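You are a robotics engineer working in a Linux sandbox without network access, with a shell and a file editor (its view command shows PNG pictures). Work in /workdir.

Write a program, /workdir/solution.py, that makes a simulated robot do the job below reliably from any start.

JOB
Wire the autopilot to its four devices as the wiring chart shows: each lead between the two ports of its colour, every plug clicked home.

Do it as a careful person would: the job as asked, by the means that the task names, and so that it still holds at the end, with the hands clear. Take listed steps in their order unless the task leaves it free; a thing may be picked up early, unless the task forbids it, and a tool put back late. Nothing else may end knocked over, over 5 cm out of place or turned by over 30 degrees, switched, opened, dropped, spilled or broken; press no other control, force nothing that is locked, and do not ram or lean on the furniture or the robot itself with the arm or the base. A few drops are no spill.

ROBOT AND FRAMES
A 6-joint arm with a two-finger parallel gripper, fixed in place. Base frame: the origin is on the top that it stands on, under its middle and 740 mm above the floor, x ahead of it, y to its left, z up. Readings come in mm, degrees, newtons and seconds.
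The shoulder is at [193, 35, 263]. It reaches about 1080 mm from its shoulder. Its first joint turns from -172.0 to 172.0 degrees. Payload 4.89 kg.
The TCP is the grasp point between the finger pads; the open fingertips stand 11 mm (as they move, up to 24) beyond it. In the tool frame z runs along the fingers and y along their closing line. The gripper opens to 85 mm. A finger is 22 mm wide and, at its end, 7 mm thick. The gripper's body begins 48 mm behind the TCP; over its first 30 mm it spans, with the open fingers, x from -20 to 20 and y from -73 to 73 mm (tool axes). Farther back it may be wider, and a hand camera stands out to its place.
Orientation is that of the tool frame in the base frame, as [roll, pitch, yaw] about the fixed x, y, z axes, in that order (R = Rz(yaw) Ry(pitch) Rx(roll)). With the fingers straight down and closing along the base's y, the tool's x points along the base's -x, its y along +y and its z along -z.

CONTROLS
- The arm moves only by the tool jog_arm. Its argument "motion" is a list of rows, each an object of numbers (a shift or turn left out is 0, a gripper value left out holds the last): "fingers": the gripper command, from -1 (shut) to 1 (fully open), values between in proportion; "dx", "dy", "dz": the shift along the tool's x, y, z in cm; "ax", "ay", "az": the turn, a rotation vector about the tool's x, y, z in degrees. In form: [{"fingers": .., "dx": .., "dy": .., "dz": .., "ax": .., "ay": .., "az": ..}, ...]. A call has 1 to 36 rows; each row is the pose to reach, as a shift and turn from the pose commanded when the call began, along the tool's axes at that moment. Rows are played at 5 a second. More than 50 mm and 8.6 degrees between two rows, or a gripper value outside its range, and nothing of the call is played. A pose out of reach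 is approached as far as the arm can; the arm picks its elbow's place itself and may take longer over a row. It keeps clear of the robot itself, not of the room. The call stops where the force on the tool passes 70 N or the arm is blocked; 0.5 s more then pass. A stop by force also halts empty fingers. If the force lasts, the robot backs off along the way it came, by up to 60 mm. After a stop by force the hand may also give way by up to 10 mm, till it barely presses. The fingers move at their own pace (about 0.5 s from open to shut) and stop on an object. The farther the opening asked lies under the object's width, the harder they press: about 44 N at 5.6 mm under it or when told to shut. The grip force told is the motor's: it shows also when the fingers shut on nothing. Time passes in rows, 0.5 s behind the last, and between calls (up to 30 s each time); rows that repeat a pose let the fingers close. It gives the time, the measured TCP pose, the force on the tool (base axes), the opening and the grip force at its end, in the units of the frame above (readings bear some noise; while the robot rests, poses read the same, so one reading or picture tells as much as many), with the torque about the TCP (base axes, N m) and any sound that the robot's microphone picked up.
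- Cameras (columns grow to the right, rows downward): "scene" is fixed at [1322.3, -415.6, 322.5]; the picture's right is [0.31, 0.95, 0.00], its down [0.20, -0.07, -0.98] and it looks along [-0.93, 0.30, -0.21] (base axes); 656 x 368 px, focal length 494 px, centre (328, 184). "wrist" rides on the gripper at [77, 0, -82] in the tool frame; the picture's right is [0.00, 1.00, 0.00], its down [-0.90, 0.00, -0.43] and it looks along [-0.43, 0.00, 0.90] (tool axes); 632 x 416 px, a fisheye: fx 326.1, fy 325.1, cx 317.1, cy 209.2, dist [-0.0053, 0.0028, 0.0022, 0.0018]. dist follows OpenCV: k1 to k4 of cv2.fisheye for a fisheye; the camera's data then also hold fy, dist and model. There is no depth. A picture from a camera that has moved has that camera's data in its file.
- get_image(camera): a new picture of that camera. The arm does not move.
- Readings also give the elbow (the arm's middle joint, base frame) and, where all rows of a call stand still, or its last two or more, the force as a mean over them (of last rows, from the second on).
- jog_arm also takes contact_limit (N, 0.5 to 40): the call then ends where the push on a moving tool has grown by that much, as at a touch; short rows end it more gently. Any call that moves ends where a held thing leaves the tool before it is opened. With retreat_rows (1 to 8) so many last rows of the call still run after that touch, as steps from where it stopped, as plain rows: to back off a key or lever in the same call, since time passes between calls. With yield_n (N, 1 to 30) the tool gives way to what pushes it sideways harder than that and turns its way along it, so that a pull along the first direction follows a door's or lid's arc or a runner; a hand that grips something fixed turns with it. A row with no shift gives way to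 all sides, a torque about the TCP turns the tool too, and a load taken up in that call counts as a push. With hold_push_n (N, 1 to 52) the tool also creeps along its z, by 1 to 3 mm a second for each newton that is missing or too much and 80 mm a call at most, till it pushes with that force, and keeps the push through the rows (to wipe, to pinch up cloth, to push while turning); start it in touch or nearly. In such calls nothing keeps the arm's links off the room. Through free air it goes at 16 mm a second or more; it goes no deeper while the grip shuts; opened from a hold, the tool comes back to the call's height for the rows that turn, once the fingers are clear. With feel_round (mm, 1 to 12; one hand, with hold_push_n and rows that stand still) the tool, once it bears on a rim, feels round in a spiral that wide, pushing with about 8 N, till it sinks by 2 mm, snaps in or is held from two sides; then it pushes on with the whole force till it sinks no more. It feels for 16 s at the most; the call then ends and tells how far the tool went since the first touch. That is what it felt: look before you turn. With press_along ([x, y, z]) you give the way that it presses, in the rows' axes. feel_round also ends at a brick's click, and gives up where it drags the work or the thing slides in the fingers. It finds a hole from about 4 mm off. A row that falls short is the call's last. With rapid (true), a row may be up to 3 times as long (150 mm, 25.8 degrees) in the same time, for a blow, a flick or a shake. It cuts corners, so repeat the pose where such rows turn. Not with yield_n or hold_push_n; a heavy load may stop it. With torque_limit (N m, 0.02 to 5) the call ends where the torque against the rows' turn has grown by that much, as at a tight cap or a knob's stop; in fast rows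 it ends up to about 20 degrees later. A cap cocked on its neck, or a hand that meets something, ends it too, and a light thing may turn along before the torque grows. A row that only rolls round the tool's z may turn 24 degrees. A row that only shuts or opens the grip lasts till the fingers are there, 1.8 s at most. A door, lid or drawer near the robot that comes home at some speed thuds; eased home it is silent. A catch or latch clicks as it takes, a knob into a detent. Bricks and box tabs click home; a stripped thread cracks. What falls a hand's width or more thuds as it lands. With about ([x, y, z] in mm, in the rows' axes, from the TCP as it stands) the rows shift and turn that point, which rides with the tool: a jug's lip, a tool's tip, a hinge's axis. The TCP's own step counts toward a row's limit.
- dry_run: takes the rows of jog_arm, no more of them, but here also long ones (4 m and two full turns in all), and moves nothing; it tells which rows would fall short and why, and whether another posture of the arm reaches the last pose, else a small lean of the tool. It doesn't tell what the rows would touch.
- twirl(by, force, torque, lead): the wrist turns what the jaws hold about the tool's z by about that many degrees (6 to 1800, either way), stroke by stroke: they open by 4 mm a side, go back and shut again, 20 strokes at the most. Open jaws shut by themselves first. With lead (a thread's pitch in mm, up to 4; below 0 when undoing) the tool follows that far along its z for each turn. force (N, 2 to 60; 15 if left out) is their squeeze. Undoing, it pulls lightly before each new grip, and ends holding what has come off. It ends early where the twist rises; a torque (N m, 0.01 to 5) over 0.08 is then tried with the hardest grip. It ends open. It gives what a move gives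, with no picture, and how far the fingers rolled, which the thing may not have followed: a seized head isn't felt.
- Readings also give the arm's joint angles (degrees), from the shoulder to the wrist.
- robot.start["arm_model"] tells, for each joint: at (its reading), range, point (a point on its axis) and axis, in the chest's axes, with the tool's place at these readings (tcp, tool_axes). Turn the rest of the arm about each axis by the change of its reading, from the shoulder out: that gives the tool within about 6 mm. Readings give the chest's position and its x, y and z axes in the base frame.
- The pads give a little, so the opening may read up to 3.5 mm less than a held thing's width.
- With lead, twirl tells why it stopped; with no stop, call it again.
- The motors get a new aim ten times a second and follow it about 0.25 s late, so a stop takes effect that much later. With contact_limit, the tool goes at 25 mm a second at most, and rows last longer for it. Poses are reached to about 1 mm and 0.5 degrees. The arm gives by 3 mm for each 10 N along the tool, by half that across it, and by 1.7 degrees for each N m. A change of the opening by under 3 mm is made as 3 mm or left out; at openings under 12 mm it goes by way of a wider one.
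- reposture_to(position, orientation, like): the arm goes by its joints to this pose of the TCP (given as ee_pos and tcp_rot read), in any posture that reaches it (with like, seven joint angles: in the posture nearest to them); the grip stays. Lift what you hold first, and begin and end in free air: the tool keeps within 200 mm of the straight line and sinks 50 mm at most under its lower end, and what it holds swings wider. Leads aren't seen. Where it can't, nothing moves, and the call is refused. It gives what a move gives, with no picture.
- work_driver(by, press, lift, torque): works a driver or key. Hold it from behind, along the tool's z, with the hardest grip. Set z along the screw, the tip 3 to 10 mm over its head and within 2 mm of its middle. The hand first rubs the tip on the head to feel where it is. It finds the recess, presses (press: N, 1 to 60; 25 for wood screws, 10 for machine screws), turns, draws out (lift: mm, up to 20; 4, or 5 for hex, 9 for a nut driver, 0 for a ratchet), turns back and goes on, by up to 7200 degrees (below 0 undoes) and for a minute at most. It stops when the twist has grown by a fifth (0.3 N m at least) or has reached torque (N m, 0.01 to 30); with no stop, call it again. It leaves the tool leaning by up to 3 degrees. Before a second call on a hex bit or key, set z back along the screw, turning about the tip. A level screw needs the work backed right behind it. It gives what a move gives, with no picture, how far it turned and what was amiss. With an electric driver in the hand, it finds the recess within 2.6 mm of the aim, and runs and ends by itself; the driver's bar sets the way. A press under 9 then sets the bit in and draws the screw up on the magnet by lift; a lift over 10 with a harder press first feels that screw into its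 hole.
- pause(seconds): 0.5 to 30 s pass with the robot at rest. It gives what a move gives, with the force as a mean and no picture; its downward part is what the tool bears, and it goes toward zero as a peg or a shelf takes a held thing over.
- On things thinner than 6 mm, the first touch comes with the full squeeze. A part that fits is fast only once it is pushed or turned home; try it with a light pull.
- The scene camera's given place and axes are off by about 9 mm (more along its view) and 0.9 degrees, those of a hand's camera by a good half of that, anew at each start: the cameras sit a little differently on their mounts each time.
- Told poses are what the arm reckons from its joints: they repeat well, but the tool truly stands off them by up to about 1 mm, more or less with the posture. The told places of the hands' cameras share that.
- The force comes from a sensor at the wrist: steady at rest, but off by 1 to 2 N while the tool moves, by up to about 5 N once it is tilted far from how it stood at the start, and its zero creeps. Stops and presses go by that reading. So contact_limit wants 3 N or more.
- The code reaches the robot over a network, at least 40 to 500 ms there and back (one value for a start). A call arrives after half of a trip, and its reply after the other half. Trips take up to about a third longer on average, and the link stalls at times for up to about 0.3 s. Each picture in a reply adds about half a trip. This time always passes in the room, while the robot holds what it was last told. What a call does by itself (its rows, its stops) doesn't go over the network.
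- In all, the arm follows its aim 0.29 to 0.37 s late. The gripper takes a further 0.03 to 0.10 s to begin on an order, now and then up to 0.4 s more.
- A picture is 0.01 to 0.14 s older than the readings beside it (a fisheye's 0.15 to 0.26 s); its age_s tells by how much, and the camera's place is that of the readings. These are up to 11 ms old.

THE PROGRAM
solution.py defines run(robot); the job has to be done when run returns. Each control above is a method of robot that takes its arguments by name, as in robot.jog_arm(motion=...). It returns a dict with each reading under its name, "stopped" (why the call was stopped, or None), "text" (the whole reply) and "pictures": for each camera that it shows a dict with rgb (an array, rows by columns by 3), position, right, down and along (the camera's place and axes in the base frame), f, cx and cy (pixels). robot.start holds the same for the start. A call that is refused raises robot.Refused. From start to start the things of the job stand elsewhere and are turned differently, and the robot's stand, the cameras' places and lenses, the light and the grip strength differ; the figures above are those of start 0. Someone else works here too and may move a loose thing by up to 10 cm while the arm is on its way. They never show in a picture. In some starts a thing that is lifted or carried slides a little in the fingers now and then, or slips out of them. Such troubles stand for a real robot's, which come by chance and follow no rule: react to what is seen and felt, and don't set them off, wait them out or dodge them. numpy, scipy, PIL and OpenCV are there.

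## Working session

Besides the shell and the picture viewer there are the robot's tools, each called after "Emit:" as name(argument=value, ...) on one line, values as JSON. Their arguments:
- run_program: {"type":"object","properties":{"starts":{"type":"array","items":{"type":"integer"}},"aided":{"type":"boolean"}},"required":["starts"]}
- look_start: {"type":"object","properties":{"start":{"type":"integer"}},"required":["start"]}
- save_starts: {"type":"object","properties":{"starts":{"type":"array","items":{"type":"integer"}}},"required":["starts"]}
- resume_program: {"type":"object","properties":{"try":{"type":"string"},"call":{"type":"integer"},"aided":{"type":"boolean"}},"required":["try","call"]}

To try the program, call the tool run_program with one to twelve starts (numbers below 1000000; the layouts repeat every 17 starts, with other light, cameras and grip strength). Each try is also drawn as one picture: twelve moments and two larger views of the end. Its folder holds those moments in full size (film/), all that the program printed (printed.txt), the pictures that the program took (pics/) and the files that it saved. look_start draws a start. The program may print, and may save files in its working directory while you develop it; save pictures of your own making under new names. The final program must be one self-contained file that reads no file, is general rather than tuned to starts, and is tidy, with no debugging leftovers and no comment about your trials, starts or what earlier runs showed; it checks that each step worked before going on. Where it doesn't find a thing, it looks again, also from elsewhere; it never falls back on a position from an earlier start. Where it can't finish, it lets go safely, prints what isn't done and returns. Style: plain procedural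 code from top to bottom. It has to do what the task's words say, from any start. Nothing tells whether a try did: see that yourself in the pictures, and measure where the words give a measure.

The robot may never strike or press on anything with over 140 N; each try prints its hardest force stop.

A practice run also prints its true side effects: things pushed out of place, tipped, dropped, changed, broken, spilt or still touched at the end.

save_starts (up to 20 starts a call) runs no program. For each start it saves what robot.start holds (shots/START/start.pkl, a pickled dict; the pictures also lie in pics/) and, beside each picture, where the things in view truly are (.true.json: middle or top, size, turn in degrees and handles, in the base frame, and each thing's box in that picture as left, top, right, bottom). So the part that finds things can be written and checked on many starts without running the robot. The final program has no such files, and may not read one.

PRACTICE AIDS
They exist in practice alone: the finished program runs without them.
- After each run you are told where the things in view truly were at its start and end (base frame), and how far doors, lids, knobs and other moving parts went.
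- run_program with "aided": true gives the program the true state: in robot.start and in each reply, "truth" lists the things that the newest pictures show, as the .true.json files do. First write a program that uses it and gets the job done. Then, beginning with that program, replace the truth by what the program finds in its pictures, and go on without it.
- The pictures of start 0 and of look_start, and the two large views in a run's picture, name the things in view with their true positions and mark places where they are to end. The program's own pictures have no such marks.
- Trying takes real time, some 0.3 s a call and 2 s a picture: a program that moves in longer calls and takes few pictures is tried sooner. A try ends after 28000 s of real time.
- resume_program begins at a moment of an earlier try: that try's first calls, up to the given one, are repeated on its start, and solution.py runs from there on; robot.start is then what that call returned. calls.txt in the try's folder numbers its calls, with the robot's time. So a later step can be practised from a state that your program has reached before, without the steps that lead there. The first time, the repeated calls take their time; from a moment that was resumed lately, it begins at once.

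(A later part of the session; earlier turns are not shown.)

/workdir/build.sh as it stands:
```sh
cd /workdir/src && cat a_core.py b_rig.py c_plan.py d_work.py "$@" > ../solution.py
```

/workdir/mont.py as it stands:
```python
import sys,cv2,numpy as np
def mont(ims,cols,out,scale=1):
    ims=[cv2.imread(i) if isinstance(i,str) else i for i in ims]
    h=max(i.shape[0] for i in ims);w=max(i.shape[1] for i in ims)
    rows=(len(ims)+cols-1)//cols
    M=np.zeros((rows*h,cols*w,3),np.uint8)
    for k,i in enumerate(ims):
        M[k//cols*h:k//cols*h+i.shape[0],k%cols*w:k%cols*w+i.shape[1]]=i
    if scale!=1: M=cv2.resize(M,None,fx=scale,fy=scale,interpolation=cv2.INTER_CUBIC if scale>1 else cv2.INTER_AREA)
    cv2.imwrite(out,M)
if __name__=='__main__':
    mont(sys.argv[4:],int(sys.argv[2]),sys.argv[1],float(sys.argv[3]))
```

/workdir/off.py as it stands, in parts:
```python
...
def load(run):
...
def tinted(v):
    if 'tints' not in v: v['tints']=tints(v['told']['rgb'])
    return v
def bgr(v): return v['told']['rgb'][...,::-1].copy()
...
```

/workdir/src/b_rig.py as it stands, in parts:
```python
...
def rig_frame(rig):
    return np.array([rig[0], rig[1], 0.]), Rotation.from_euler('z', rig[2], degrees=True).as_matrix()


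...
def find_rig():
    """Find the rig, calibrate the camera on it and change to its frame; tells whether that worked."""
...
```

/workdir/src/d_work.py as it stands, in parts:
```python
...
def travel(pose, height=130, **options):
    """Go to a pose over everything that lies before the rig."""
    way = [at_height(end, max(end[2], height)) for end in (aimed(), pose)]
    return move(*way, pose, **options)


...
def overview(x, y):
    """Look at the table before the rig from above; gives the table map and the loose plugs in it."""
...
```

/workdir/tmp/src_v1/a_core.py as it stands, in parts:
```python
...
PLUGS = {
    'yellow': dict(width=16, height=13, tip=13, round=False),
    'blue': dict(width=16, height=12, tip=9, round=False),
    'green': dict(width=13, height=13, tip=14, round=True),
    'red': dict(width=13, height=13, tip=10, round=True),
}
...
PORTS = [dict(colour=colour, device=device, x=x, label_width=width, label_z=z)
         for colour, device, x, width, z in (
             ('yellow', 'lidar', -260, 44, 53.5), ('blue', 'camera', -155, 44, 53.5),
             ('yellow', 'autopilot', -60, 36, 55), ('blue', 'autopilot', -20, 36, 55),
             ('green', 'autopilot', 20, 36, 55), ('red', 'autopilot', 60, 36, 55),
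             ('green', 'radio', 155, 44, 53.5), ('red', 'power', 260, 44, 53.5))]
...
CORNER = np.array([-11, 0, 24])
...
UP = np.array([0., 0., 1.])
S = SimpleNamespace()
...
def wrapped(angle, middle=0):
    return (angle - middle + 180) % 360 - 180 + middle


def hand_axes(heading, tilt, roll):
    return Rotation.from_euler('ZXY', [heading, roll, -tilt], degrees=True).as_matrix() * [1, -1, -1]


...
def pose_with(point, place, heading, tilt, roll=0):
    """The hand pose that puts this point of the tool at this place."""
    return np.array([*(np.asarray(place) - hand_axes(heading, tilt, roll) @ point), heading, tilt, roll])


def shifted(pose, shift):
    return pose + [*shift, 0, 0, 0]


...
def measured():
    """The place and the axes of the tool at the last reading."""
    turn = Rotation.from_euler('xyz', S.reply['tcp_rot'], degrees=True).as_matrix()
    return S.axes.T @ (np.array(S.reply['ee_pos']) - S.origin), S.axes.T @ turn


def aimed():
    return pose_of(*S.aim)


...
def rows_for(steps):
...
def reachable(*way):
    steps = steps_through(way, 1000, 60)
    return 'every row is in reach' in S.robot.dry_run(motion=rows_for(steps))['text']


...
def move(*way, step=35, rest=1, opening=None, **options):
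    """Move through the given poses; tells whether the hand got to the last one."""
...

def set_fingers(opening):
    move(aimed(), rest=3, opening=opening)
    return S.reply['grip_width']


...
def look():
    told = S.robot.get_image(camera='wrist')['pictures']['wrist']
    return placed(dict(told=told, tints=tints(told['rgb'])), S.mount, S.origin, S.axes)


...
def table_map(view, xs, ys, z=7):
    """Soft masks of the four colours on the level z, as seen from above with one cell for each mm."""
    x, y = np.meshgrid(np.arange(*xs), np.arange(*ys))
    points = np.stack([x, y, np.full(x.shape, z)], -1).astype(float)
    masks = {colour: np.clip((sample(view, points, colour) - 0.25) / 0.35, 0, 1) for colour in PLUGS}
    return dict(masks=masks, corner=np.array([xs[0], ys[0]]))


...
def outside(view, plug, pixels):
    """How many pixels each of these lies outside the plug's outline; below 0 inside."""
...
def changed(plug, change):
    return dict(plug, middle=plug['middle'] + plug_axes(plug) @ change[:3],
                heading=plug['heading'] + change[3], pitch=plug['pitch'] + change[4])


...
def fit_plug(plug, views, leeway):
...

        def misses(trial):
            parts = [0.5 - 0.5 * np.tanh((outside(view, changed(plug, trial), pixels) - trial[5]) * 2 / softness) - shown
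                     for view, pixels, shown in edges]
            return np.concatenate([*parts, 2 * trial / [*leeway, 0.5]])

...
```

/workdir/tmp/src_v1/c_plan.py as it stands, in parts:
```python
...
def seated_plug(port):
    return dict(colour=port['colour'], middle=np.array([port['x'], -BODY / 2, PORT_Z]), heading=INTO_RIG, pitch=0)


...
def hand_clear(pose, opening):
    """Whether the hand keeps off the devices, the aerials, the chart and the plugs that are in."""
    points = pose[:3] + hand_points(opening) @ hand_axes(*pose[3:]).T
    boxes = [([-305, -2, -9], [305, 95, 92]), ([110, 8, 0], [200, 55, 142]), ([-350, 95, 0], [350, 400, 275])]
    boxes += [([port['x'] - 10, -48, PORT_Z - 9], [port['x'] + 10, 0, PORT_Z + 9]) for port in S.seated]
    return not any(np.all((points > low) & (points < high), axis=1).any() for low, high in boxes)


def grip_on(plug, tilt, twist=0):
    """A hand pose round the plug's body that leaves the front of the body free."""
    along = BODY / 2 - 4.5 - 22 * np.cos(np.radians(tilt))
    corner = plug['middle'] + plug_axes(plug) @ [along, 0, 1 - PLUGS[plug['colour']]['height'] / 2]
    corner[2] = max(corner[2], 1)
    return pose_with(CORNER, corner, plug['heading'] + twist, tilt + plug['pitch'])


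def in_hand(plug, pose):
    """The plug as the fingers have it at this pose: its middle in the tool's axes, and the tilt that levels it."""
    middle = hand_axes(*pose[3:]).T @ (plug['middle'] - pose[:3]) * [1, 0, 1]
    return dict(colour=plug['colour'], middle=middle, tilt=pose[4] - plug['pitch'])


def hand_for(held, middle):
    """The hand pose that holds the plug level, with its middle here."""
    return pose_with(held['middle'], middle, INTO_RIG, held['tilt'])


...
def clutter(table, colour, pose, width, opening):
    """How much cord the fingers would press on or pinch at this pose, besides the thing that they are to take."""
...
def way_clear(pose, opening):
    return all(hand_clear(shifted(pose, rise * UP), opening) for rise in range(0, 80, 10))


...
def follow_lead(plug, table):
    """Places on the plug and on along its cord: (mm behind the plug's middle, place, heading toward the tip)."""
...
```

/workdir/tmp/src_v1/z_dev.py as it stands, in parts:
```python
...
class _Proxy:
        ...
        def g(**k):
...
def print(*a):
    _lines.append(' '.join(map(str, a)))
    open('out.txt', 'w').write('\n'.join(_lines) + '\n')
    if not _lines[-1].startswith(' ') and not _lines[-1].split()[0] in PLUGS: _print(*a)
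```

View /workdir/tmp/a.png

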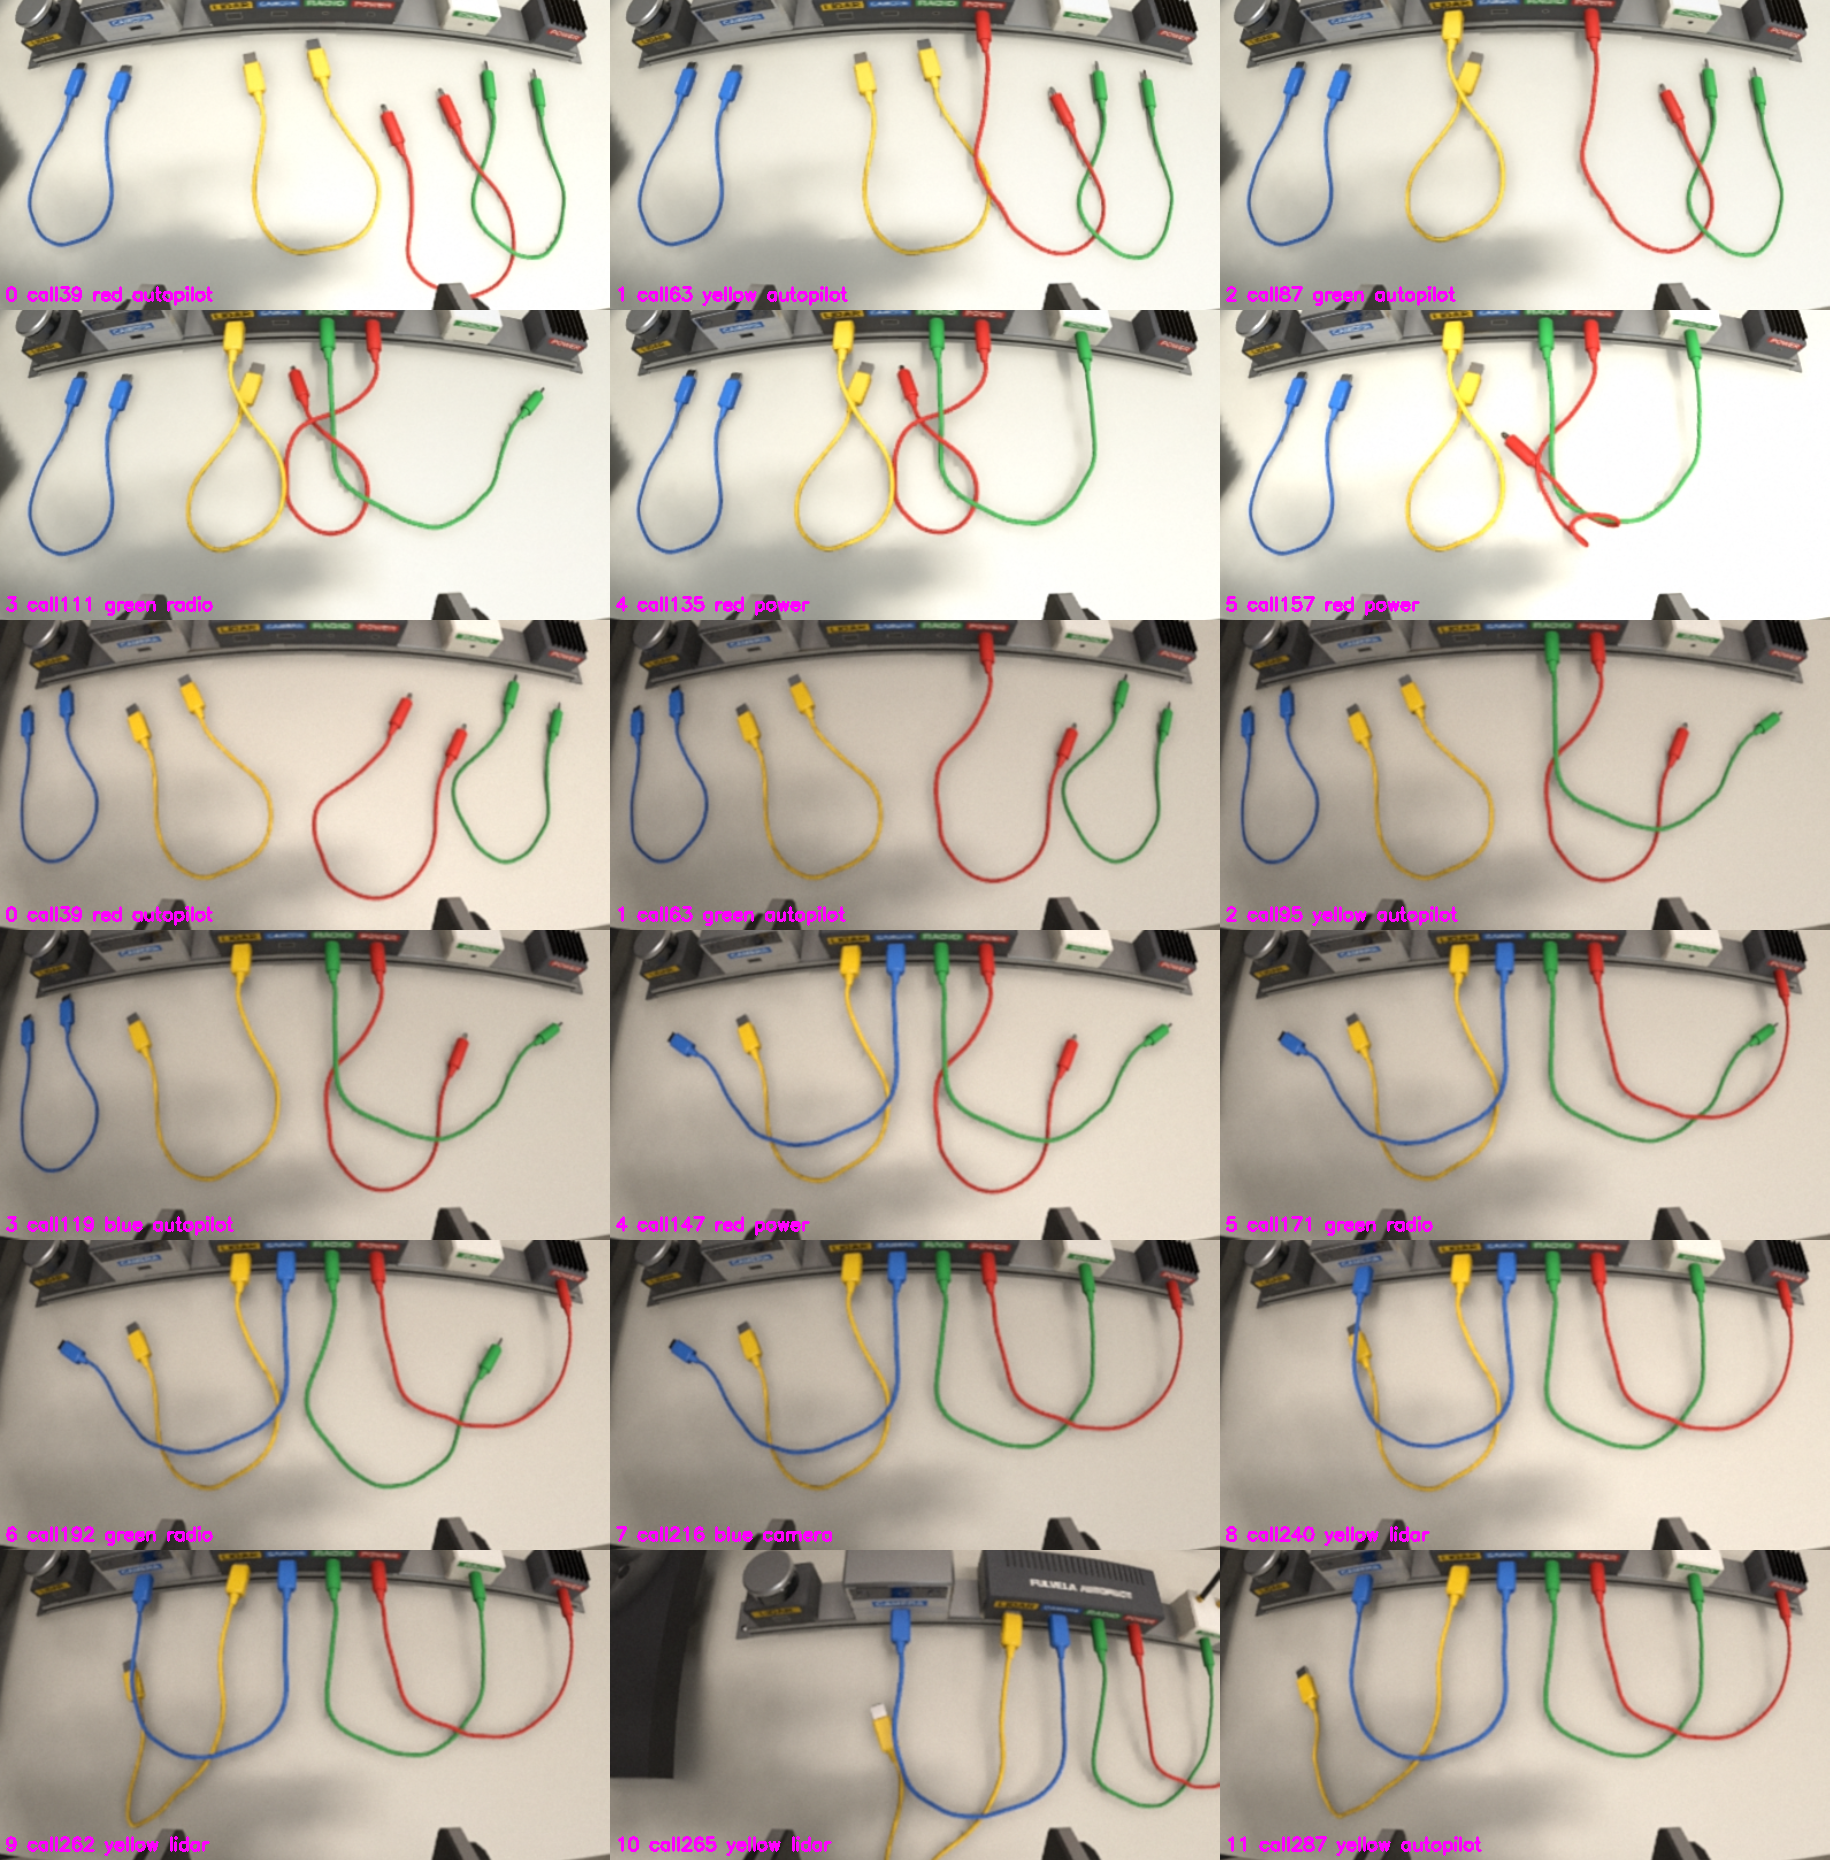

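```bash
cd /workdir; cat > tmp/d3.py <<'E'
import sys; sys.path.insert(0,'/workdir')
from off import *
L,V=load('019_start19')
views=[tinted(v) for v in V if 170<v['i']<179 and 'examine' in v['meta']['stack']]
plug=dict(colour='green',middle=np.array([268.8,-35.8,6.5]),heading=40.7,pitch=0)
S.seated=[PORTS[i] for i in (1,2,4,5,7)]
x,y=268,-36
maps = [table_map(view, (x - 190, x + 190), (y - 190, y + 190), z=5) for view in views]
masks = {colour: np.max([table['masks'][colour] for table in maps], axis=0) for colour in PLUGS}
near=dict(maps[0],masks=masks)
for b,p,h in follow_lead(plug,near):
    out=[]
    for tilt in (12,25,0,40):
        pose=pose_with(CORNER,p*[1,1,0]+UP,h,tilt); w=13 if b<20 else 6
        out.append((int(clutter(near,'green',pose,w,w+7)),way_clear(pose,w+7)))
    print(b,p.round(),round(h),out)
print([ (i,r['text'][:100]) for i,(n,k,r,m) in list(enumerate(L))[170:179] if n=='dry_run'])
ims=[bgr(v) for v in views]+[cv2.resize((np.dstack([masks['blue'],masks['green'],masks['red']])[::-1]*255).astype(np.uint8),(632,416))]
L,V=load('019_start27')
ims+=[bgr(v) for v in V if 'inspect_ports' in v['meta']['stack']][-4:-1]
mont(ims,3,'tmp/a.png')
E
python tmp/d3.py
```

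```text
-5 [273. -33.   6.] 41 [(89, False), (89, False), (89, False), (89, False)]
1 [268. -36.   6.] 41 [(173, False), (173, False), (173, False), (172, False)]
7 [263. -40.   6.] 41 [(264, False), (264, False), (264, False), (235, False)]
13 [259. -44.   6.] 41 [(349, False), (330, False), (349, False), (262, False)]
19 [254. -48.   6.] 41 [(404, False), (363, False), (404, False), (269, False)]
25 [250. -52.   6.] 41 [(380, False), (333, False), (380, False), (242, False)]
31 [245. -56.   6.] 41 [(356, False), (304, False), (356, False), (215, False)]
37 [241. -60.   6.] 41 [(323, False), (271, False), (323, False), (166, True)]
43 [237. -65.   6.] 51 [(256, True), (204, True), (256, False), (126, True)]
49 [234. -70.   6.] 56 [(203, True), (163, True), (203, False), (108, True)]
55 [231. -75.   6.] 61 [(168, True), (142, True), (168, False), (101, True)]
61 [228. -80.   6.] 66 [(160, True), (137, True), (160, False), (95, True)]
67 [226. -86.   6.] 66 [(154, True), (130, True), (154, False), (90, True)]
73 [224. -91.   6.] 71 [(145, True), (124, True), (145, False), (88, True)]
79 [222. -97.   6.] 71 [(143, True), (122, True), (143, False), (88, True)]
85 [ 220. -103.    6.] 71 [(151, True), (131, True), (151, False), (97, True)]
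91 [ 218. -108.    6.] 71 [(176, True), (156, True), (176, True), (122, True)]
97 [ 215. -114.    6.] 66 [(217, True), (197, True), (217, True), (161, True)]
103 [ 212. -119.    6.] 61 [(263, True), (236, True), (263, True), (181, True)]
109 [ 209. -124.    6.] 56 [(287, True), (249, True), (287, True), (181, True)]
115 [ 205. -128.    6.] 46 [(282, True), (243, True), (282, True), (173, True)]
121 [ 200. -132.    6.] 41 [(278, True), (239, True), (278, True), (172, True)]
127 [ 195. -136.    6.] 36 [(273, True), (235, True), (273, True), (169, True)]
133 [ 190. -139.    6.] 36 [(272, True), (234, True), (272, True), (167, True)]
139 [ 186. -143.    6.] 36 [(268, True), (230, True), (268, True), (163, True)]
145 [ 181. -146.    6.] 36 [(261, True), (224, True), (261, True), (160, True)]
151 [ 175. -149.    6.] 26 [(252, True), (215, True), (252, True), (151, True)]
[(171, 'every row is in reach'), (174, 'every row is in reach'), (177, 'every row is in reach')]
```

View /workdir/tmp/a.png

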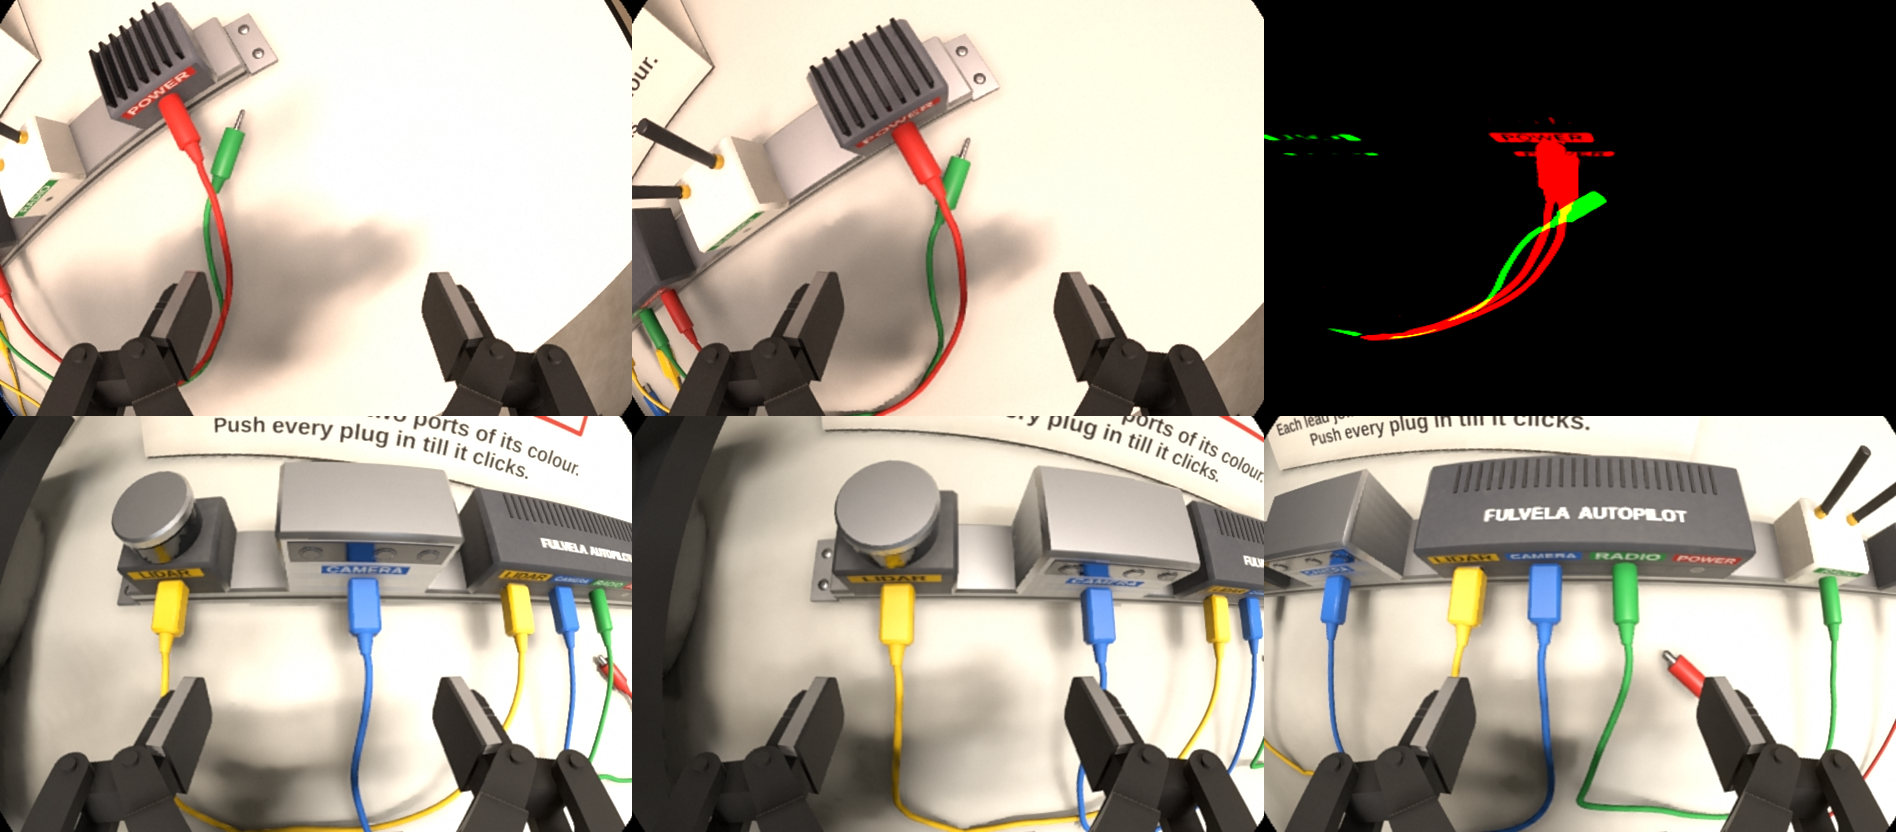

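```bash
cd /workdir; python - <<'E'
s=open('src/a_core.py').read()
s=s.replace('''def set_fingers(''','''def flip_wrist():
    """Take the hand's pose again with the wrist turned the other way; tells whether that worked."""
    like = list(S.reply['joint angles'])
    like[4:] = wrapped(like[4] + 180, 100), -like[5], wrapped(like[6] + 180)
    try:
        S.reply = S.robot.reposture_to(position=S.reply['ee_pos'], orientation=S.reply['tcp_rot'], like=like)
    except S.robot.Refused as refusal:
        print('   refused', refusal)
        return False
    S.aim, S.readings = measured(), 1
    return S.reply['joint angles'][5] * like[5] > 0


def set_fingers(''')
s=s.replace("(outside(view, changed(plug, trial), pixels) - trial[5])","(outside(view, changed(plug, trial), pixels) - swell)")
s=s.replace('''        def misses(trial):
            parts''','''        def misses(trial):
            swell = 1.5 * np.tanh(trial[5] / 1.5)
            parts''')
open('src/a_core.py','w').write(s)
E
cat > src/x_reach.py <<'E'
def run(robot):
    S.robot, S.reply, S.seated = robot, robot.start, []
    S.origin, S.axes, S.mount = np.zeros(3), np.eye(3), np.zeros(6)
    S.aim, S.readings = measured(), 1
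    find_rig()
    overview(0,-200)
    travel(pose_with(CORNER,[-150,-200,330],90,10))
    print(S.reply['joint angles'])
    print(flip_wrist(), S.reply['text'])
    print(move(pose_with(CORNER,[-150,-120,130],90,10)), S.reply['joint angles'])
    for port in (PORTS[0],):
        for tilt in (5,10,13,16,20,28,35):
            plug=dict(colour=port['colour'],middle=np.array([0,-100,6.5]),heading=90,pitch=0)
            home=hand_for(in_hand(plug,grip_on(plug,tilt)),seated_plug(port)['middle'])
            print(port['x'],tilt,hand_clear(home,24),[int(reachable(shifted(home,s))) for s in ([0,14,0],[0,0,0],[0,-20,0],[0,-35,22],[0,-12,60])], S.robot.dry_run(motion=rows_for([home]))['text'][:200])
    for tilt in (0,12,25,35):
        print('tilt',tilt)
        for y in (-50,-110,-170):
            print(y,' '.join(''.join('#' if reachable(pose_with(CORNER,[x,y,60],h,tilt),pose_with(CORNER,[x,y,1],h,tilt)) else '.' for h in (30,60,90,120,150)) for x in (-300,-260,-220,-160,-100,-40,40)))
    look()
E
sh build.sh x_reach.py z_dev.py
```

```text
(no output)
```

Emit:
run_program(starts=[2])

```text
start 2: the program ran to its end; ended at 90 s after 506 calls; force stops 0; side effects: none; picture: runs/021_start2/film.png
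truly, at the start (base frame, mm): yellow lead middle [338.0, -432.0, 3.0]; yellow plug middle [382.0, -332.0, 7.0], turned -39.0 degrees; yellow plug middle [428.0, -370.0, 7.0], turned -39.0 degrees; blue lead middle [120.0, -367.0, 3.0]; blue plug middle [169.0, -271.0, 6.0], turned -43.0 degrees; blue plug middle [213.0, -312.0, 6.0], turned -43.0 degrees; green lead middle [461.0, -609.0, 4.0]; green plug middle [534.0, -515.0, 7.0], turned -49.0 degrees; green plug middle [548.0, -566.0, 7.0], turned -45.0 degrees; red lead middle [425.0, -566.0, 4.0]; red plug middle [429.0, -459.0, 7.0], turned -19.0 degrees; red plug middle [487.0, -476.0, 7.0], turned -16.0 degrees
truly, at the end (base frame, mm): yellow lead middle [338.0, -432.0, 3.0]; yellow plug middle [382.0, -332.0, 7.0], turned -39.0 degrees; yellow plug middle [428.0, -370.0, 7.0], turned -39.0 degrees; blue lead middle [120.0, -367.0, 3.0]; blue plug middle [169.0, -271.0, 6.0], turned -43.0 degrees; blue plug middle [213.0, -312.0, 6.0], turned -43.0 degrees; green lead middle [461.0, -609.0, 4.0]; green plug middle [534.0, -515.0, 7.0], turned -49.0 degrees; green plug middle [548.0, -566.0, 7.0], turned -45.0 degrees; red lead middle [425.0, -566.0, 4.0]; red plug middle [429.0, -459.0, 7.0], turned -19.0 degrees; red plug middle [487.0, -476.0, 7.0], turned -16.0 degrees; wiring chart middle [529.0, -139.0, 133.0], turned -36.0 degrees
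6, 0.0, 114.4, 92.3, 83.6, 39.9]
False clock: 55.4
ee_pos: [192.4, -358.7, 355.6]
tcp_rot: [180.0, -9.9, 45.0]
wrist_force: [-0.2, -0.5, -0.3]
moment: [0.09, -0.04, 0.01]
grip_width: 85.3
gripper_force: 0.0
joint angles: [-94.7, -14.6, 0.0, 114.4, 92.3, 83.6, 39.9]
elbow: [75.9, 105.9, 674.1]
chest position: [0.1, -0.0, 263.2]
chest axes: [[1.0, 0.0, 0.0], [0.0, 1.0, 0.0], [0.0, 0.0, 1.0]]
True [-85.8, -4.1, 0.0, 140.0, 129.4, 82.5, 48.9]
-260 5 False [0, 0, 0, 0, 0] would fall short: row 1 (row 1: the arm would meet the robot's body; short by 48.0 mm and 1.0 degrees; another posture of the arm reaches the last pose)
-260 10 True [0, 0, 0, 0, 0] would fall short: row 1 (row 1: the arm would meet the robot's body; short by 43.0 mm and 0.0 degrees; another posture of the arm reaches the last pose)
-260 13 True [0, 0, 0, 0, 1] would fall short: row 1 (row 1: the arm would meet the robot's body; short by 40.0 mm and 1.0 degrees; another posture of the arm reaches the last pose)
-260 16 True [0, 0, 0, 0, 1] would fall short: row 1 (row 1: the arm would meet the robot's body; short by 36.0 mm and 1.0 degrees; no clear posture reaches the last pose from here; it does with the tool turned by [10.0, 10.0, 4.
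-260 20 True [0, 0, 0, 0, 1] would fall short: row 1 (row 1: the arm would meet the robot's body; short by 31.0 mm and 2.0 degrees; no clear posture reaches the last pose from here; it does with the tool turned by [10.0, 10.0, 5.
-260 28 True [0, 0, 0, 1, 1] would fall short: row 1 (row 1: the arm would meet the robot's body; short by 16.0 mm and 2.0 degrees; no clear posture reaches the last pose from here; it does with the tool turned by [9.0, 9.0, 7.0]
-260 35 True [0, 0, 0, 0, 1] would fall short: row 1 (row 1: the arm would meet the robot's body; short by 4.0 mm and 1.0 degrees; no clear posture reaches the last pose from here; it does with the tool turned by [9.0, 9.0, 9.0] 
tilt 0
-50 ..... ..... #.... ##### ##### ##### #####
-110 ..... ..... ##... ##### ##### ##### #####
-170 ..... ..... ##### ##### ##### ##### #####
tilt 12
-50 ..... ..... ..### ##### ##### ##### #####
-110 ..... ..... ...## ##### ##### ##### #####
-170 ..... ...## ##### ##### ##### ##### #####
tilt 25
-50 ..... ..... ..### .#### ##### ##### #####
-110 ..... ....# ...## .#### ##### ##### #####
-170 ..... ...## ...## .#### ##### ##### #####
tilt 35
-50 ..... ..... ...## .#### ##### ##### #####
-110 ..... ....# ...## ..### ##### ##### #####
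-170 ..... ...## ...## ..### ##### ##### #####
```

```bash
cd /workdir; head -4 runs/021_start2/out.txt; cat > kin.py <<'E'
import pickle,numpy as np
from scipy.spatial.transform import Rotation as R
from scipy.optimize import least_squares
M=pickle.load(open('/workdir/shots/2/start.pkl','rb'))['arm_model']
at=np.array(M['at']);P=np.array(M['point'])+[0,0,263.2];A=np.array(M['axis']);rng=np.array(M['range'])
def fk(q):
    pts=np.vstack([P,np.array(M['tcp'])+[0,0,263.2]]);ax=A.copy();T=np.array(M['tool_axes']).T.copy()
    for j in range(7):
        if j==2: continue
        r=R.from_rotvec(ax[j]*(q[j]-at[j]),degrees=True).as_matrix()
        pts[j+1:]=(pts[j+1:]-pts[j])@r.T+pts[j]; ax[j+1:]=ax[j+1:]@r.T; T=r@T
    return pts,T
def iks(p,T,n=60):
    out=[];g=np.random.default_rng(0)
    for _ in range(n):
        f=lambda q:np.r_[fk(q)[0][-1]-p,100*R.from_matrix(fk(q)[1].T@T).as_rotvec(),q[2]]
        s=least_squares(f,g.uniform(-150,150,7),max_nfev=60)
        q=(s.x+180)%360-180; q[4]=(q[4]+80)%360-80
        if s.cost<1e-3 and not any(np.abs(q-o).max()<1 for o in out): out.append(q)
    return [(q.round(),bool(np.all((q>=rng[:,0]-.1)&(q<=rng[:,1]+.1)))) for q in out]
E
cat > tmp/d4.py <<'E'
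import sys; sys.path.insert(0,'/workdir')
from off import *
import kin
o,ax=rig_frame([435,-328,-45])
def show(pose,name):
    print(name)
    for q,ok in kin.iks(o+ax@pose[:3],ax@hand_axes(*pose[3:]),30):
        if q[3]>0 and abs(q[0]+70)<70: print('  ',q,ok, ((kin.fk(q)[0][3:7]-o)@ax).round().tolist())
plug=dict(colour='yellow',middle=np.array([0,-100,6.5]),heading=90,pitch=0)
for t in (10,20,35): show(hand_for(in_hand(plug,grip_on(plug,t)),seated_plug(PORTS[0])['middle']),t)
show(pose_with(CORNER,[-150,-200,330],90,10),'high')
E
python tmp/d4.py
```

```text
rig at [ 434.6 -328.2  -45. ], from 46 label sightings that agree to 0.29 px
[-94.7, -14.6, 0.0, 114.4, 92.3, 83.6, 39.9]
False clock: 55.4
ee_pos: [192.4, -358.7, 355.6]
10
   [-86.  -1.   0. 165. 158.  82.  49.] False [[-498.0, -23.0, 688.0], [-417.0, -94.0, 311.0], [-333.0, 2.0, 311.0], [-257.0, -46.0, 202.0]]
   [ -86.   23.    0.  137.  -27.  -82. -131.] True [[-367.0, -137.0, 654.0], [-266.0, -225.0, 286.0], [-183.0, -129.0, 286.0], [-257.0, -46.0, 200.0]]
20
   [-95.  -1.   0. 163. 147.  77.  39.] True [[-496.0, -23.0, 688.0], [-419.0, -116.0, 315.0], [-321.0, -34.0, 315.0], [-258.0, -74.0, 195.0]]
   [ -95.   28.    0.  136.  -31.  -77. -141.] True [[-363.0, -182.0, 639.0], [-294.0, -264.0, 262.0], [-197.0, -183.0, 262.0], [-258.0, -75.0, 193.0]]
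35
   [-104.    5.    0.  158.  133.   73.   26.] True [[-472.0, -61.0, 687.0], [-413.0, -160.0, 312.0], [-304.0, -94.0, 312.0], [-259.0, -112.0, 179.0]]
   [-104.   39.    0.  133.  -39.  -73. -154.] True [[-353.0, -259.0, 594.0], [-325.0, -306.0, 205.0], [-216.0, -240.0, 205.0], [-261.0, -110.0, 175.0]]
high
   [-95. -15.   0. 114.  92.  84.  40.] True [[-562.0, 56.0, 674.0], [-314.0, -241.0, 613.0], [-216.0, -159.0, 613.0], [-152.0, -219.0, 502.0]]
   [ -95.   13.    0.   91.  277.  -84. -140.] False [[-430.0, -102.0, 677.0], [-186.0, -393.0, 583.0], [-88.0, -312.0, 583.0], [-152.0, -220.0, 496.0]]
```

```bash
cd /workdir; cat > src/x_reach.py <<'E'
def run(robot):
    S.robot, S.reply, S.seated = robot, robot.start, []
    S.origin, S.axes, S.mount = np.zeros(3), np.eye(3), np.zeros(6)
    S.aim, S.readings = measured(), 1
    find_rig()
    overview(0,-200)
    travel(pose_with(CORNER,[-100,-150,150],90,0))
    print(S.reply['joint angles'])
    for h in (270,-90):
        p=aimed(); p[3]=h
        ok=reachable(p); print(h,ok)
        if ok: break
    print(move(p), S.reply['joint angles'])
    def rev(p):
        q=np.array(p); q[3]=wrapped(q[3]+180,aimed()[3]); q[4]*=-1; return q
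    for port in (PORTS[0],):
        for tilt in (5,10,15,20,24,28,35,42,50):
            plug=dict(colour=port['colour'],middle=np.array([0,-100,6.5]),heading=90,pitch=0)
            home=hand_for(in_hand(plug,grip_on(plug,tilt)),seated_plug(port)['middle'])
            print(port['x'],tilt,[int(reachable(rev(shifted(home,s)))) for s in ([0,14,0],[0,0,0],[0,-20,0],[0,-35,22],[0,-12,60],[-5,0,0],[-10,0,0],[-20,0,0])], S.robot.dry_run(motion=rows_for([rev(home)]))['text'][:200])
    for tilt in (12,25,35):
        print('tilt',tilt)
        for y in (-50,-110,-170):
            print(y,' '.join(''.join('#' if reachable(rev(pose_with(CORNER,[x,y,60],h,tilt)),rev(pose_with(CORNER,[x,y,1],h,tilt))) else '.' for h in (30,60,90,120,150)) for x in (-300,-260,-220,-160,-100,-40,40)))
    look()
E
sh build.sh x_reach.py z_dev.py
```

```text
(no output)
```

Emit:
run_program(starts=[2])

```text
start 2: the program ran to its end; ended at 86 s after 441 calls; force stops 0; side effects: none; picture: runs/022_start2/film.png
truly, at the start (base frame, mm): yellow lead middle [338.0, -432.0, 3.0]; yellow plug middle [382.0, -332.0, 7.0], turned -39.0 degrees; yellow plug middle [428.0, -370.0, 7.0], turned -39.0 degrees; blue lead middle [120.0, -367.0, 3.0]; blue plug middle [169.0, -271.0, 6.0], turned -43.0 degrees; blue plug middle [213.0, -312.0, 6.0], turned -43.0 degrees; green lead middle [461.0, -609.0, 4.0]; green plug middle [534.0, -515.0, 7.0], turned -49.0 degrees; green plug middle [548.0, -566.0, 7.0], turned -45.0 degrees; red lead middle [425.0, -566.0, 4.0]; red plug middle [429.0, -459.0, 7.0], turned -19.0 degrees; red plug middle [487.0, -476.0, 7.0], turned -16.0 degrees
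truly, at the end (base frame, mm): yellow lead middle [338.0, -432.0, 3.0]; yellow plug middle [382.0, -332.0, 7.0], turned -39.0 degrees; yellow plug middle [428.0, -370.0, 7.0], turned -39.0 degrees; blue lead middle [120.0, -367.0, 3.0]; blue plug middle [169.0, -271.0, 6.0], turned -43.0 degrees; blue plug middle [213.0, -312.0, 6.0], turned -43.0 degrees; green lead middle [461.0, -609.0, 4.0]; green plug middle [534.0, -515.0, 7.0], turned -49.0 degrees; green plug middle [548.0, -566.0, 7.0], turned -45.0 degrees; red lead middle [425.0, -566.0, 4.0]; red plug middle [429.0, -459.0, 7.0], turned -19.0 degrees; red plug middle [487.0, -476.0, 7.0], turned -16.0 degrees; wiring chart middle [529.0, -139.0, 133.0], turned -36.0 degrees
270 False
-90 False
False [-79.1, 0.8, 0.0, 133.1, 133.9, 90.0, 175.4]
-260 5 [0, 0, 0, 0, 0, 0, 0, 0] would fall short: row 1 (row 1: joint 6 at its end (1 is at the shoulder); short by 229.0 mm and 60.0 degrees; another posture of the arm reaches the last pose)
-260 10 [0, 0, 0, 0, 0, 0, 0, 0] would fall short: row 1 (row 1: joint 6 at its end (1 is at the shoulder); short by 228.0 mm and 60.0 degrees; another posture of the arm reaches the last pose)
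-260 15 [0, 0, 0, 0, 0, 0, 0, 0] would fall short: row 1 (row 1: joint 6 at its end (1 is at the shoulder); short by 227.0 mm and 61.0 degrees; another posture of the arm reaches the last pose)
-260 20 [0, 0, 0, 0, 0, 0, 0, 0] would fall short: row 1 (row 1: joint 6 at its end (1 is at the shoulder); short by 226.0 mm and 63.0 degrees; no clear posture reaches the last pose from here; it does with the tool turned by [-15.0,
-260 24 [0, 0, 0, 0, 0, 0, 0, 0] would fall short: row 1 (row 1: joint 6 at its end (1 is at the shoulder); short by 225.0 mm and 64.0 degrees; no clear posture reaches the last pose from here; it does with the tool turned by [-14.0,
-260 28 [0, 0, 0, 0, 0, 0, 0, 0] would fall short: row 1 (row 1: joint 6 at its end (1 is at the shoulder); short by 224.0 mm and 66.0 degrees; no clear posture reaches the last pose from here; it does with the tool turned by [-14.0,
-260 35 [0, 0, 0, 0, 0, 0, 0, 0] would fall short: row 1 (row 1: joint 6 at its end (1 is at the shoulder); short by 223.0 mm and 68.0 degrees; no clear posture reaches the last pose from here; it does with the tool turned by [-1.0, 
-260 42 [0, 0, 0, 0, 0, 0, 0, 0] would fall short: row 1 (row 1: joint 6 at its end (1 is at the shoulder); short by 223.0 mm and 71.0 degrees; no clear posture reaches the last pose from here; it does with the tool turned by [-2.0, 
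-260 50 [0, 0, 0, 0, 0, 0, 0, 0] would fall short: row 1 (row 1: joint 6 at its end (1 is at the shoulder); short by 223.0 mm and 76.0 degrees; no clear posture reaches the last pose from here; it does with the tool turned by [-5.0, 
tilt 12
-50 ..... ..... ..... ..... ..... ..... .....
-110 ..... ..... ....# ....# ..... ..... .....
-170 ..... ....# ....# ....# ....# ..... .....
tilt 25
-50 ..... ..... ..... ..... ..... ..... .....
-110 ..... ....# ....# ....# ..... ..... .....
-170 ..... ....# ....# ....# ....# ..... .....
tilt 35
-50 ..... ..... ..... ..... ..... ..... .....
-110 ..... ....# ....# ..... ..... ..... .....
-170 ..... ....# ....# ....# ....# ..... .....
```

```bash
cd /workdir; cat > tmp/d4.py <<'E'
import sys; sys.path.insert(0,'/workdir')
from off import *
import kin
o,ax=rig_frame([435,-328,-45])
def show(pose,name):
    print(name,[(q.tolist(),ok) for q,ok in kin.iks(o+ax@pose[:3],ax@hand_axes(*pose[3:]),16) if q[3]>0 and abs(q[0]+70)<70 and q[5]<0])
for p in ([-150,-170,200],[-200,-170,200],[-200,-200,200],[-200,-120,220],[-150,-170,150],[-60,-50,25],[0,-50,25],[-100,-100,90],[-100,-200,25],[-40,-100,90],[-100,-160,215]):
    show(np.array([*p,90,10,0]),p)
E
python tmp/d4.py
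python - <<'E'
s=open('/workdir/src/a_core.py').read()
a=s.index('def flip_wrist');b=s.index('def set_fingers')
s=s[:a]+'''def flip_wrist(pose):
    """Go to this pose in free air with the wrist turned the other way; tells whether that worked."""
    like = list(S.reply['joint angles'])
    like[4:] = wrapped(like[4] + 180, 100), -like[5], wrapped(like[6] + 180)
    turn = Rotation.from_matrix(S.axes @ hand_axes(*pose[3:])).as_euler('xyz', degrees=True)
    try:
        S.reply = S.robot.reposture_to(position=(S.origin + S.axes @ pose[:3]).tolist(), orientation=turn.tolist(), like=like)
    except S.robot.Refused as refusal:
        print('   refused', refusal)
        return False
    S.aim, S.readings = measured(), 1
    return S.reply['joint angles'][5] * like[5] > 0


'''+s[b:]
open('/workdir/src/a_core.py','w').write(s)
E
cat > src/x_reach.py <<'E'
def run(robot):
    S.robot, S.reply, S.seated = robot, robot.start, []
    S.origin, S.axes, S.mount = np.zeros(3), np.eye(3), np.zeros(6)
    S.aim, S.readings = measured(), 1
    find_rig()
    overview(0,-200)
    for p in ([-200,-200,200],[-200,-170,200],[-170,-170,170],[-150,-170,150]):
        p=np.array([*p,90,10,0.])
        if not reachable(p): print('no',p); continue
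        travel(p)
        ok=flip_wrist(p); print(p, ok, S.reply['joint angles'],S.reply['clock'])
        if ok: break
    print(move(pose_with(CORNER,[-180,-100,70],90,10)), S.reply['joint angles'])
    for port in (PORTS[0],):
        for tilt in (5,8,10,13,16,20,28):
            plug=dict(colour=port['colour'],middle=np.array([0,-100,6.5]),heading=90,pitch=0)
            home=hand_for(in_hand(plug,grip_on(plug,tilt)),seated_plug(port)['middle'])
            print(port['x'],tilt,hand_clear(home,24),[int(reachable(shifted(home,s))) for s in ([0,14,0],[0,0,0],[0,-20,0],[0,-35,22],[0,-12,60])], S.robot.dry_run(motion=rows_for([home]))['text'][:200])
    for tilt in (12,25):
        print('tilt',tilt)
        for y in (-50,-110,-170):
            print(y,' '.join(''.join('#' if reachable(pose_with(CORNER,[x,y,60],h,tilt),pose_with(CORNER,[x,y,1],h,tilt)) else '.' for h in (30,60,90,120,150)) for x in (-300,-260,-220,-160,-100,-40,40)))
    look()
    travel(p); print(flip_wrist(p), S.reply['joint angles'],S.reply['clock'])
E
sh build.sh x_reach.py z_dev.py
```

```text
[-150, -170, 200] []
[-200, -170, 200] []
[-200, -200, 200] []
[-200, -120, 220] []
[-150, -170, 150] []
[-60, -50, 25] [([-70.0, 43.0, 0.0, 101.0, -40.0, -81.0, -116.0], True)]
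[0, -50, 25] [([-67.0, 48.0, 0.0, 89.0, -46.0, -81.0, -113.0], True)]
[-100, -100, 90] []
[-100, -200, 25] []
[-40, -100, 90] []
[-100, -160, 215] [([-86.0, 25.0, 0.0, 97.0, -65.0, -82.0, -132.0], True)]
```

Emit:
run_program(starts=[2])

```text
start 2: the program ran to its end; ended at 86 s after 299 calls; force stops 0; side effects: none; picture: runs/023_start2/film.png
truly, at the start (base frame, mm): yellow lead middle [338.0, -432.0, 3.0]; yellow plug middle [382.0, -332.0, 7.0], turned -39.0 degrees; yellow plug middle [428.0, -370.0, 7.0], turned -39.0 degrees; blue lead middle [120.0, -367.0, 3.0]; blue plug middle [169.0, -271.0, 6.0], turned -43.0 degrees; blue plug middle [213.0, -312.0, 6.0], turned -43.0 degrees; green lead middle [461.0, -609.0, 4.0]; green plug middle [534.0, -515.0, 7.0], turned -49.0 degrees; green plug middle [548.0, -566.0, 7.0], turned -45.0 degrees; red lead middle [425.0, -566.0, 4.0]; red plug middle [429.0, -459.0, 7.0], turned -19.0 degrees; red plug middle [487.0, -476.0, 7.0], turned -16.0 degrees
truly, at the end (base frame, mm): yellow lead middle [338.0, -432.0, 3.0]; yellow plug middle [382.0, -332.0, 7.0], turned -39.0 degrees; yellow plug middle [428.0, -370.0, 7.0], turned -39.0 degrees; blue lead middle [120.0, -367.0, 3.0]; blue plug middle [169.0, -271.0, 6.0], turned -43.0 degrees; blue plug middle [213.0, -312.0, 6.0], turned -43.0 degrees; green lead middle [461.0, -609.0, 4.0]; green plug middle [534.0, -515.0, 7.0], turned -49.0 degrees; green plug middle [548.0, -566.0, 7.0], turned -45.0 degrees; red lead middle [425.0, -566.0, 4.0]; red plug middle [429.0, -459.0, 7.0], turned -19.0 degrees; red plug middle [487.0, -476.0, 7.0], turned -16.0 degrees; wiring chart middle [529.0, -139.0, 133.0],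 turned -36.0 degrees
rig at [ 434.7 -328.2  -45. ], from 47 label sightings that agree to 0.28 px
[-200. -200.  200.   90.   10.    0.] True [-102.0, 17.7, 0.0, 110.7, -59.9, -84.3, -147.2] 59.2
True [-86.5, 25.6, 0.0, 120.2, -40.9, -82.9, -132.2]
-260 5 False [1, 1, 1, 1, 1] every row is in reach
-260 8 True [1, 1, 1, 1, 1] every row is in reach
-260 10 True [1, 1, 1, 1, 1] every row is in reach
-260 13 True [1, 1, 1, 1, 1] every row is in reach
-260 16 True [1, 1, 1, 1, 1] every row is in reach
-260 20 True [1, 1, 0, 1, 1] every row is in reach
-260 28 True [1, 1, 0, 1, 1] every row is in reach
tilt 12
-50 ..... ..... ####. ####. ##### ##### #####
-110 ..... ..... ##.#. ####. ####. ####. ####.
-170 ..... ..... ####. ####. ####. ####. ####.
tilt 25
-50 ..... ..... .###. ####. ##### ####. ###..
-110 ..... ..... ...#. ####. ####. ###.. ###..
-170 ..... ..... ..##. ####. ####. ###.. ##...
True [-101.8, -10.9, 0.0, 136.4, 117.1, 84.6, 32.8] 85.8
```

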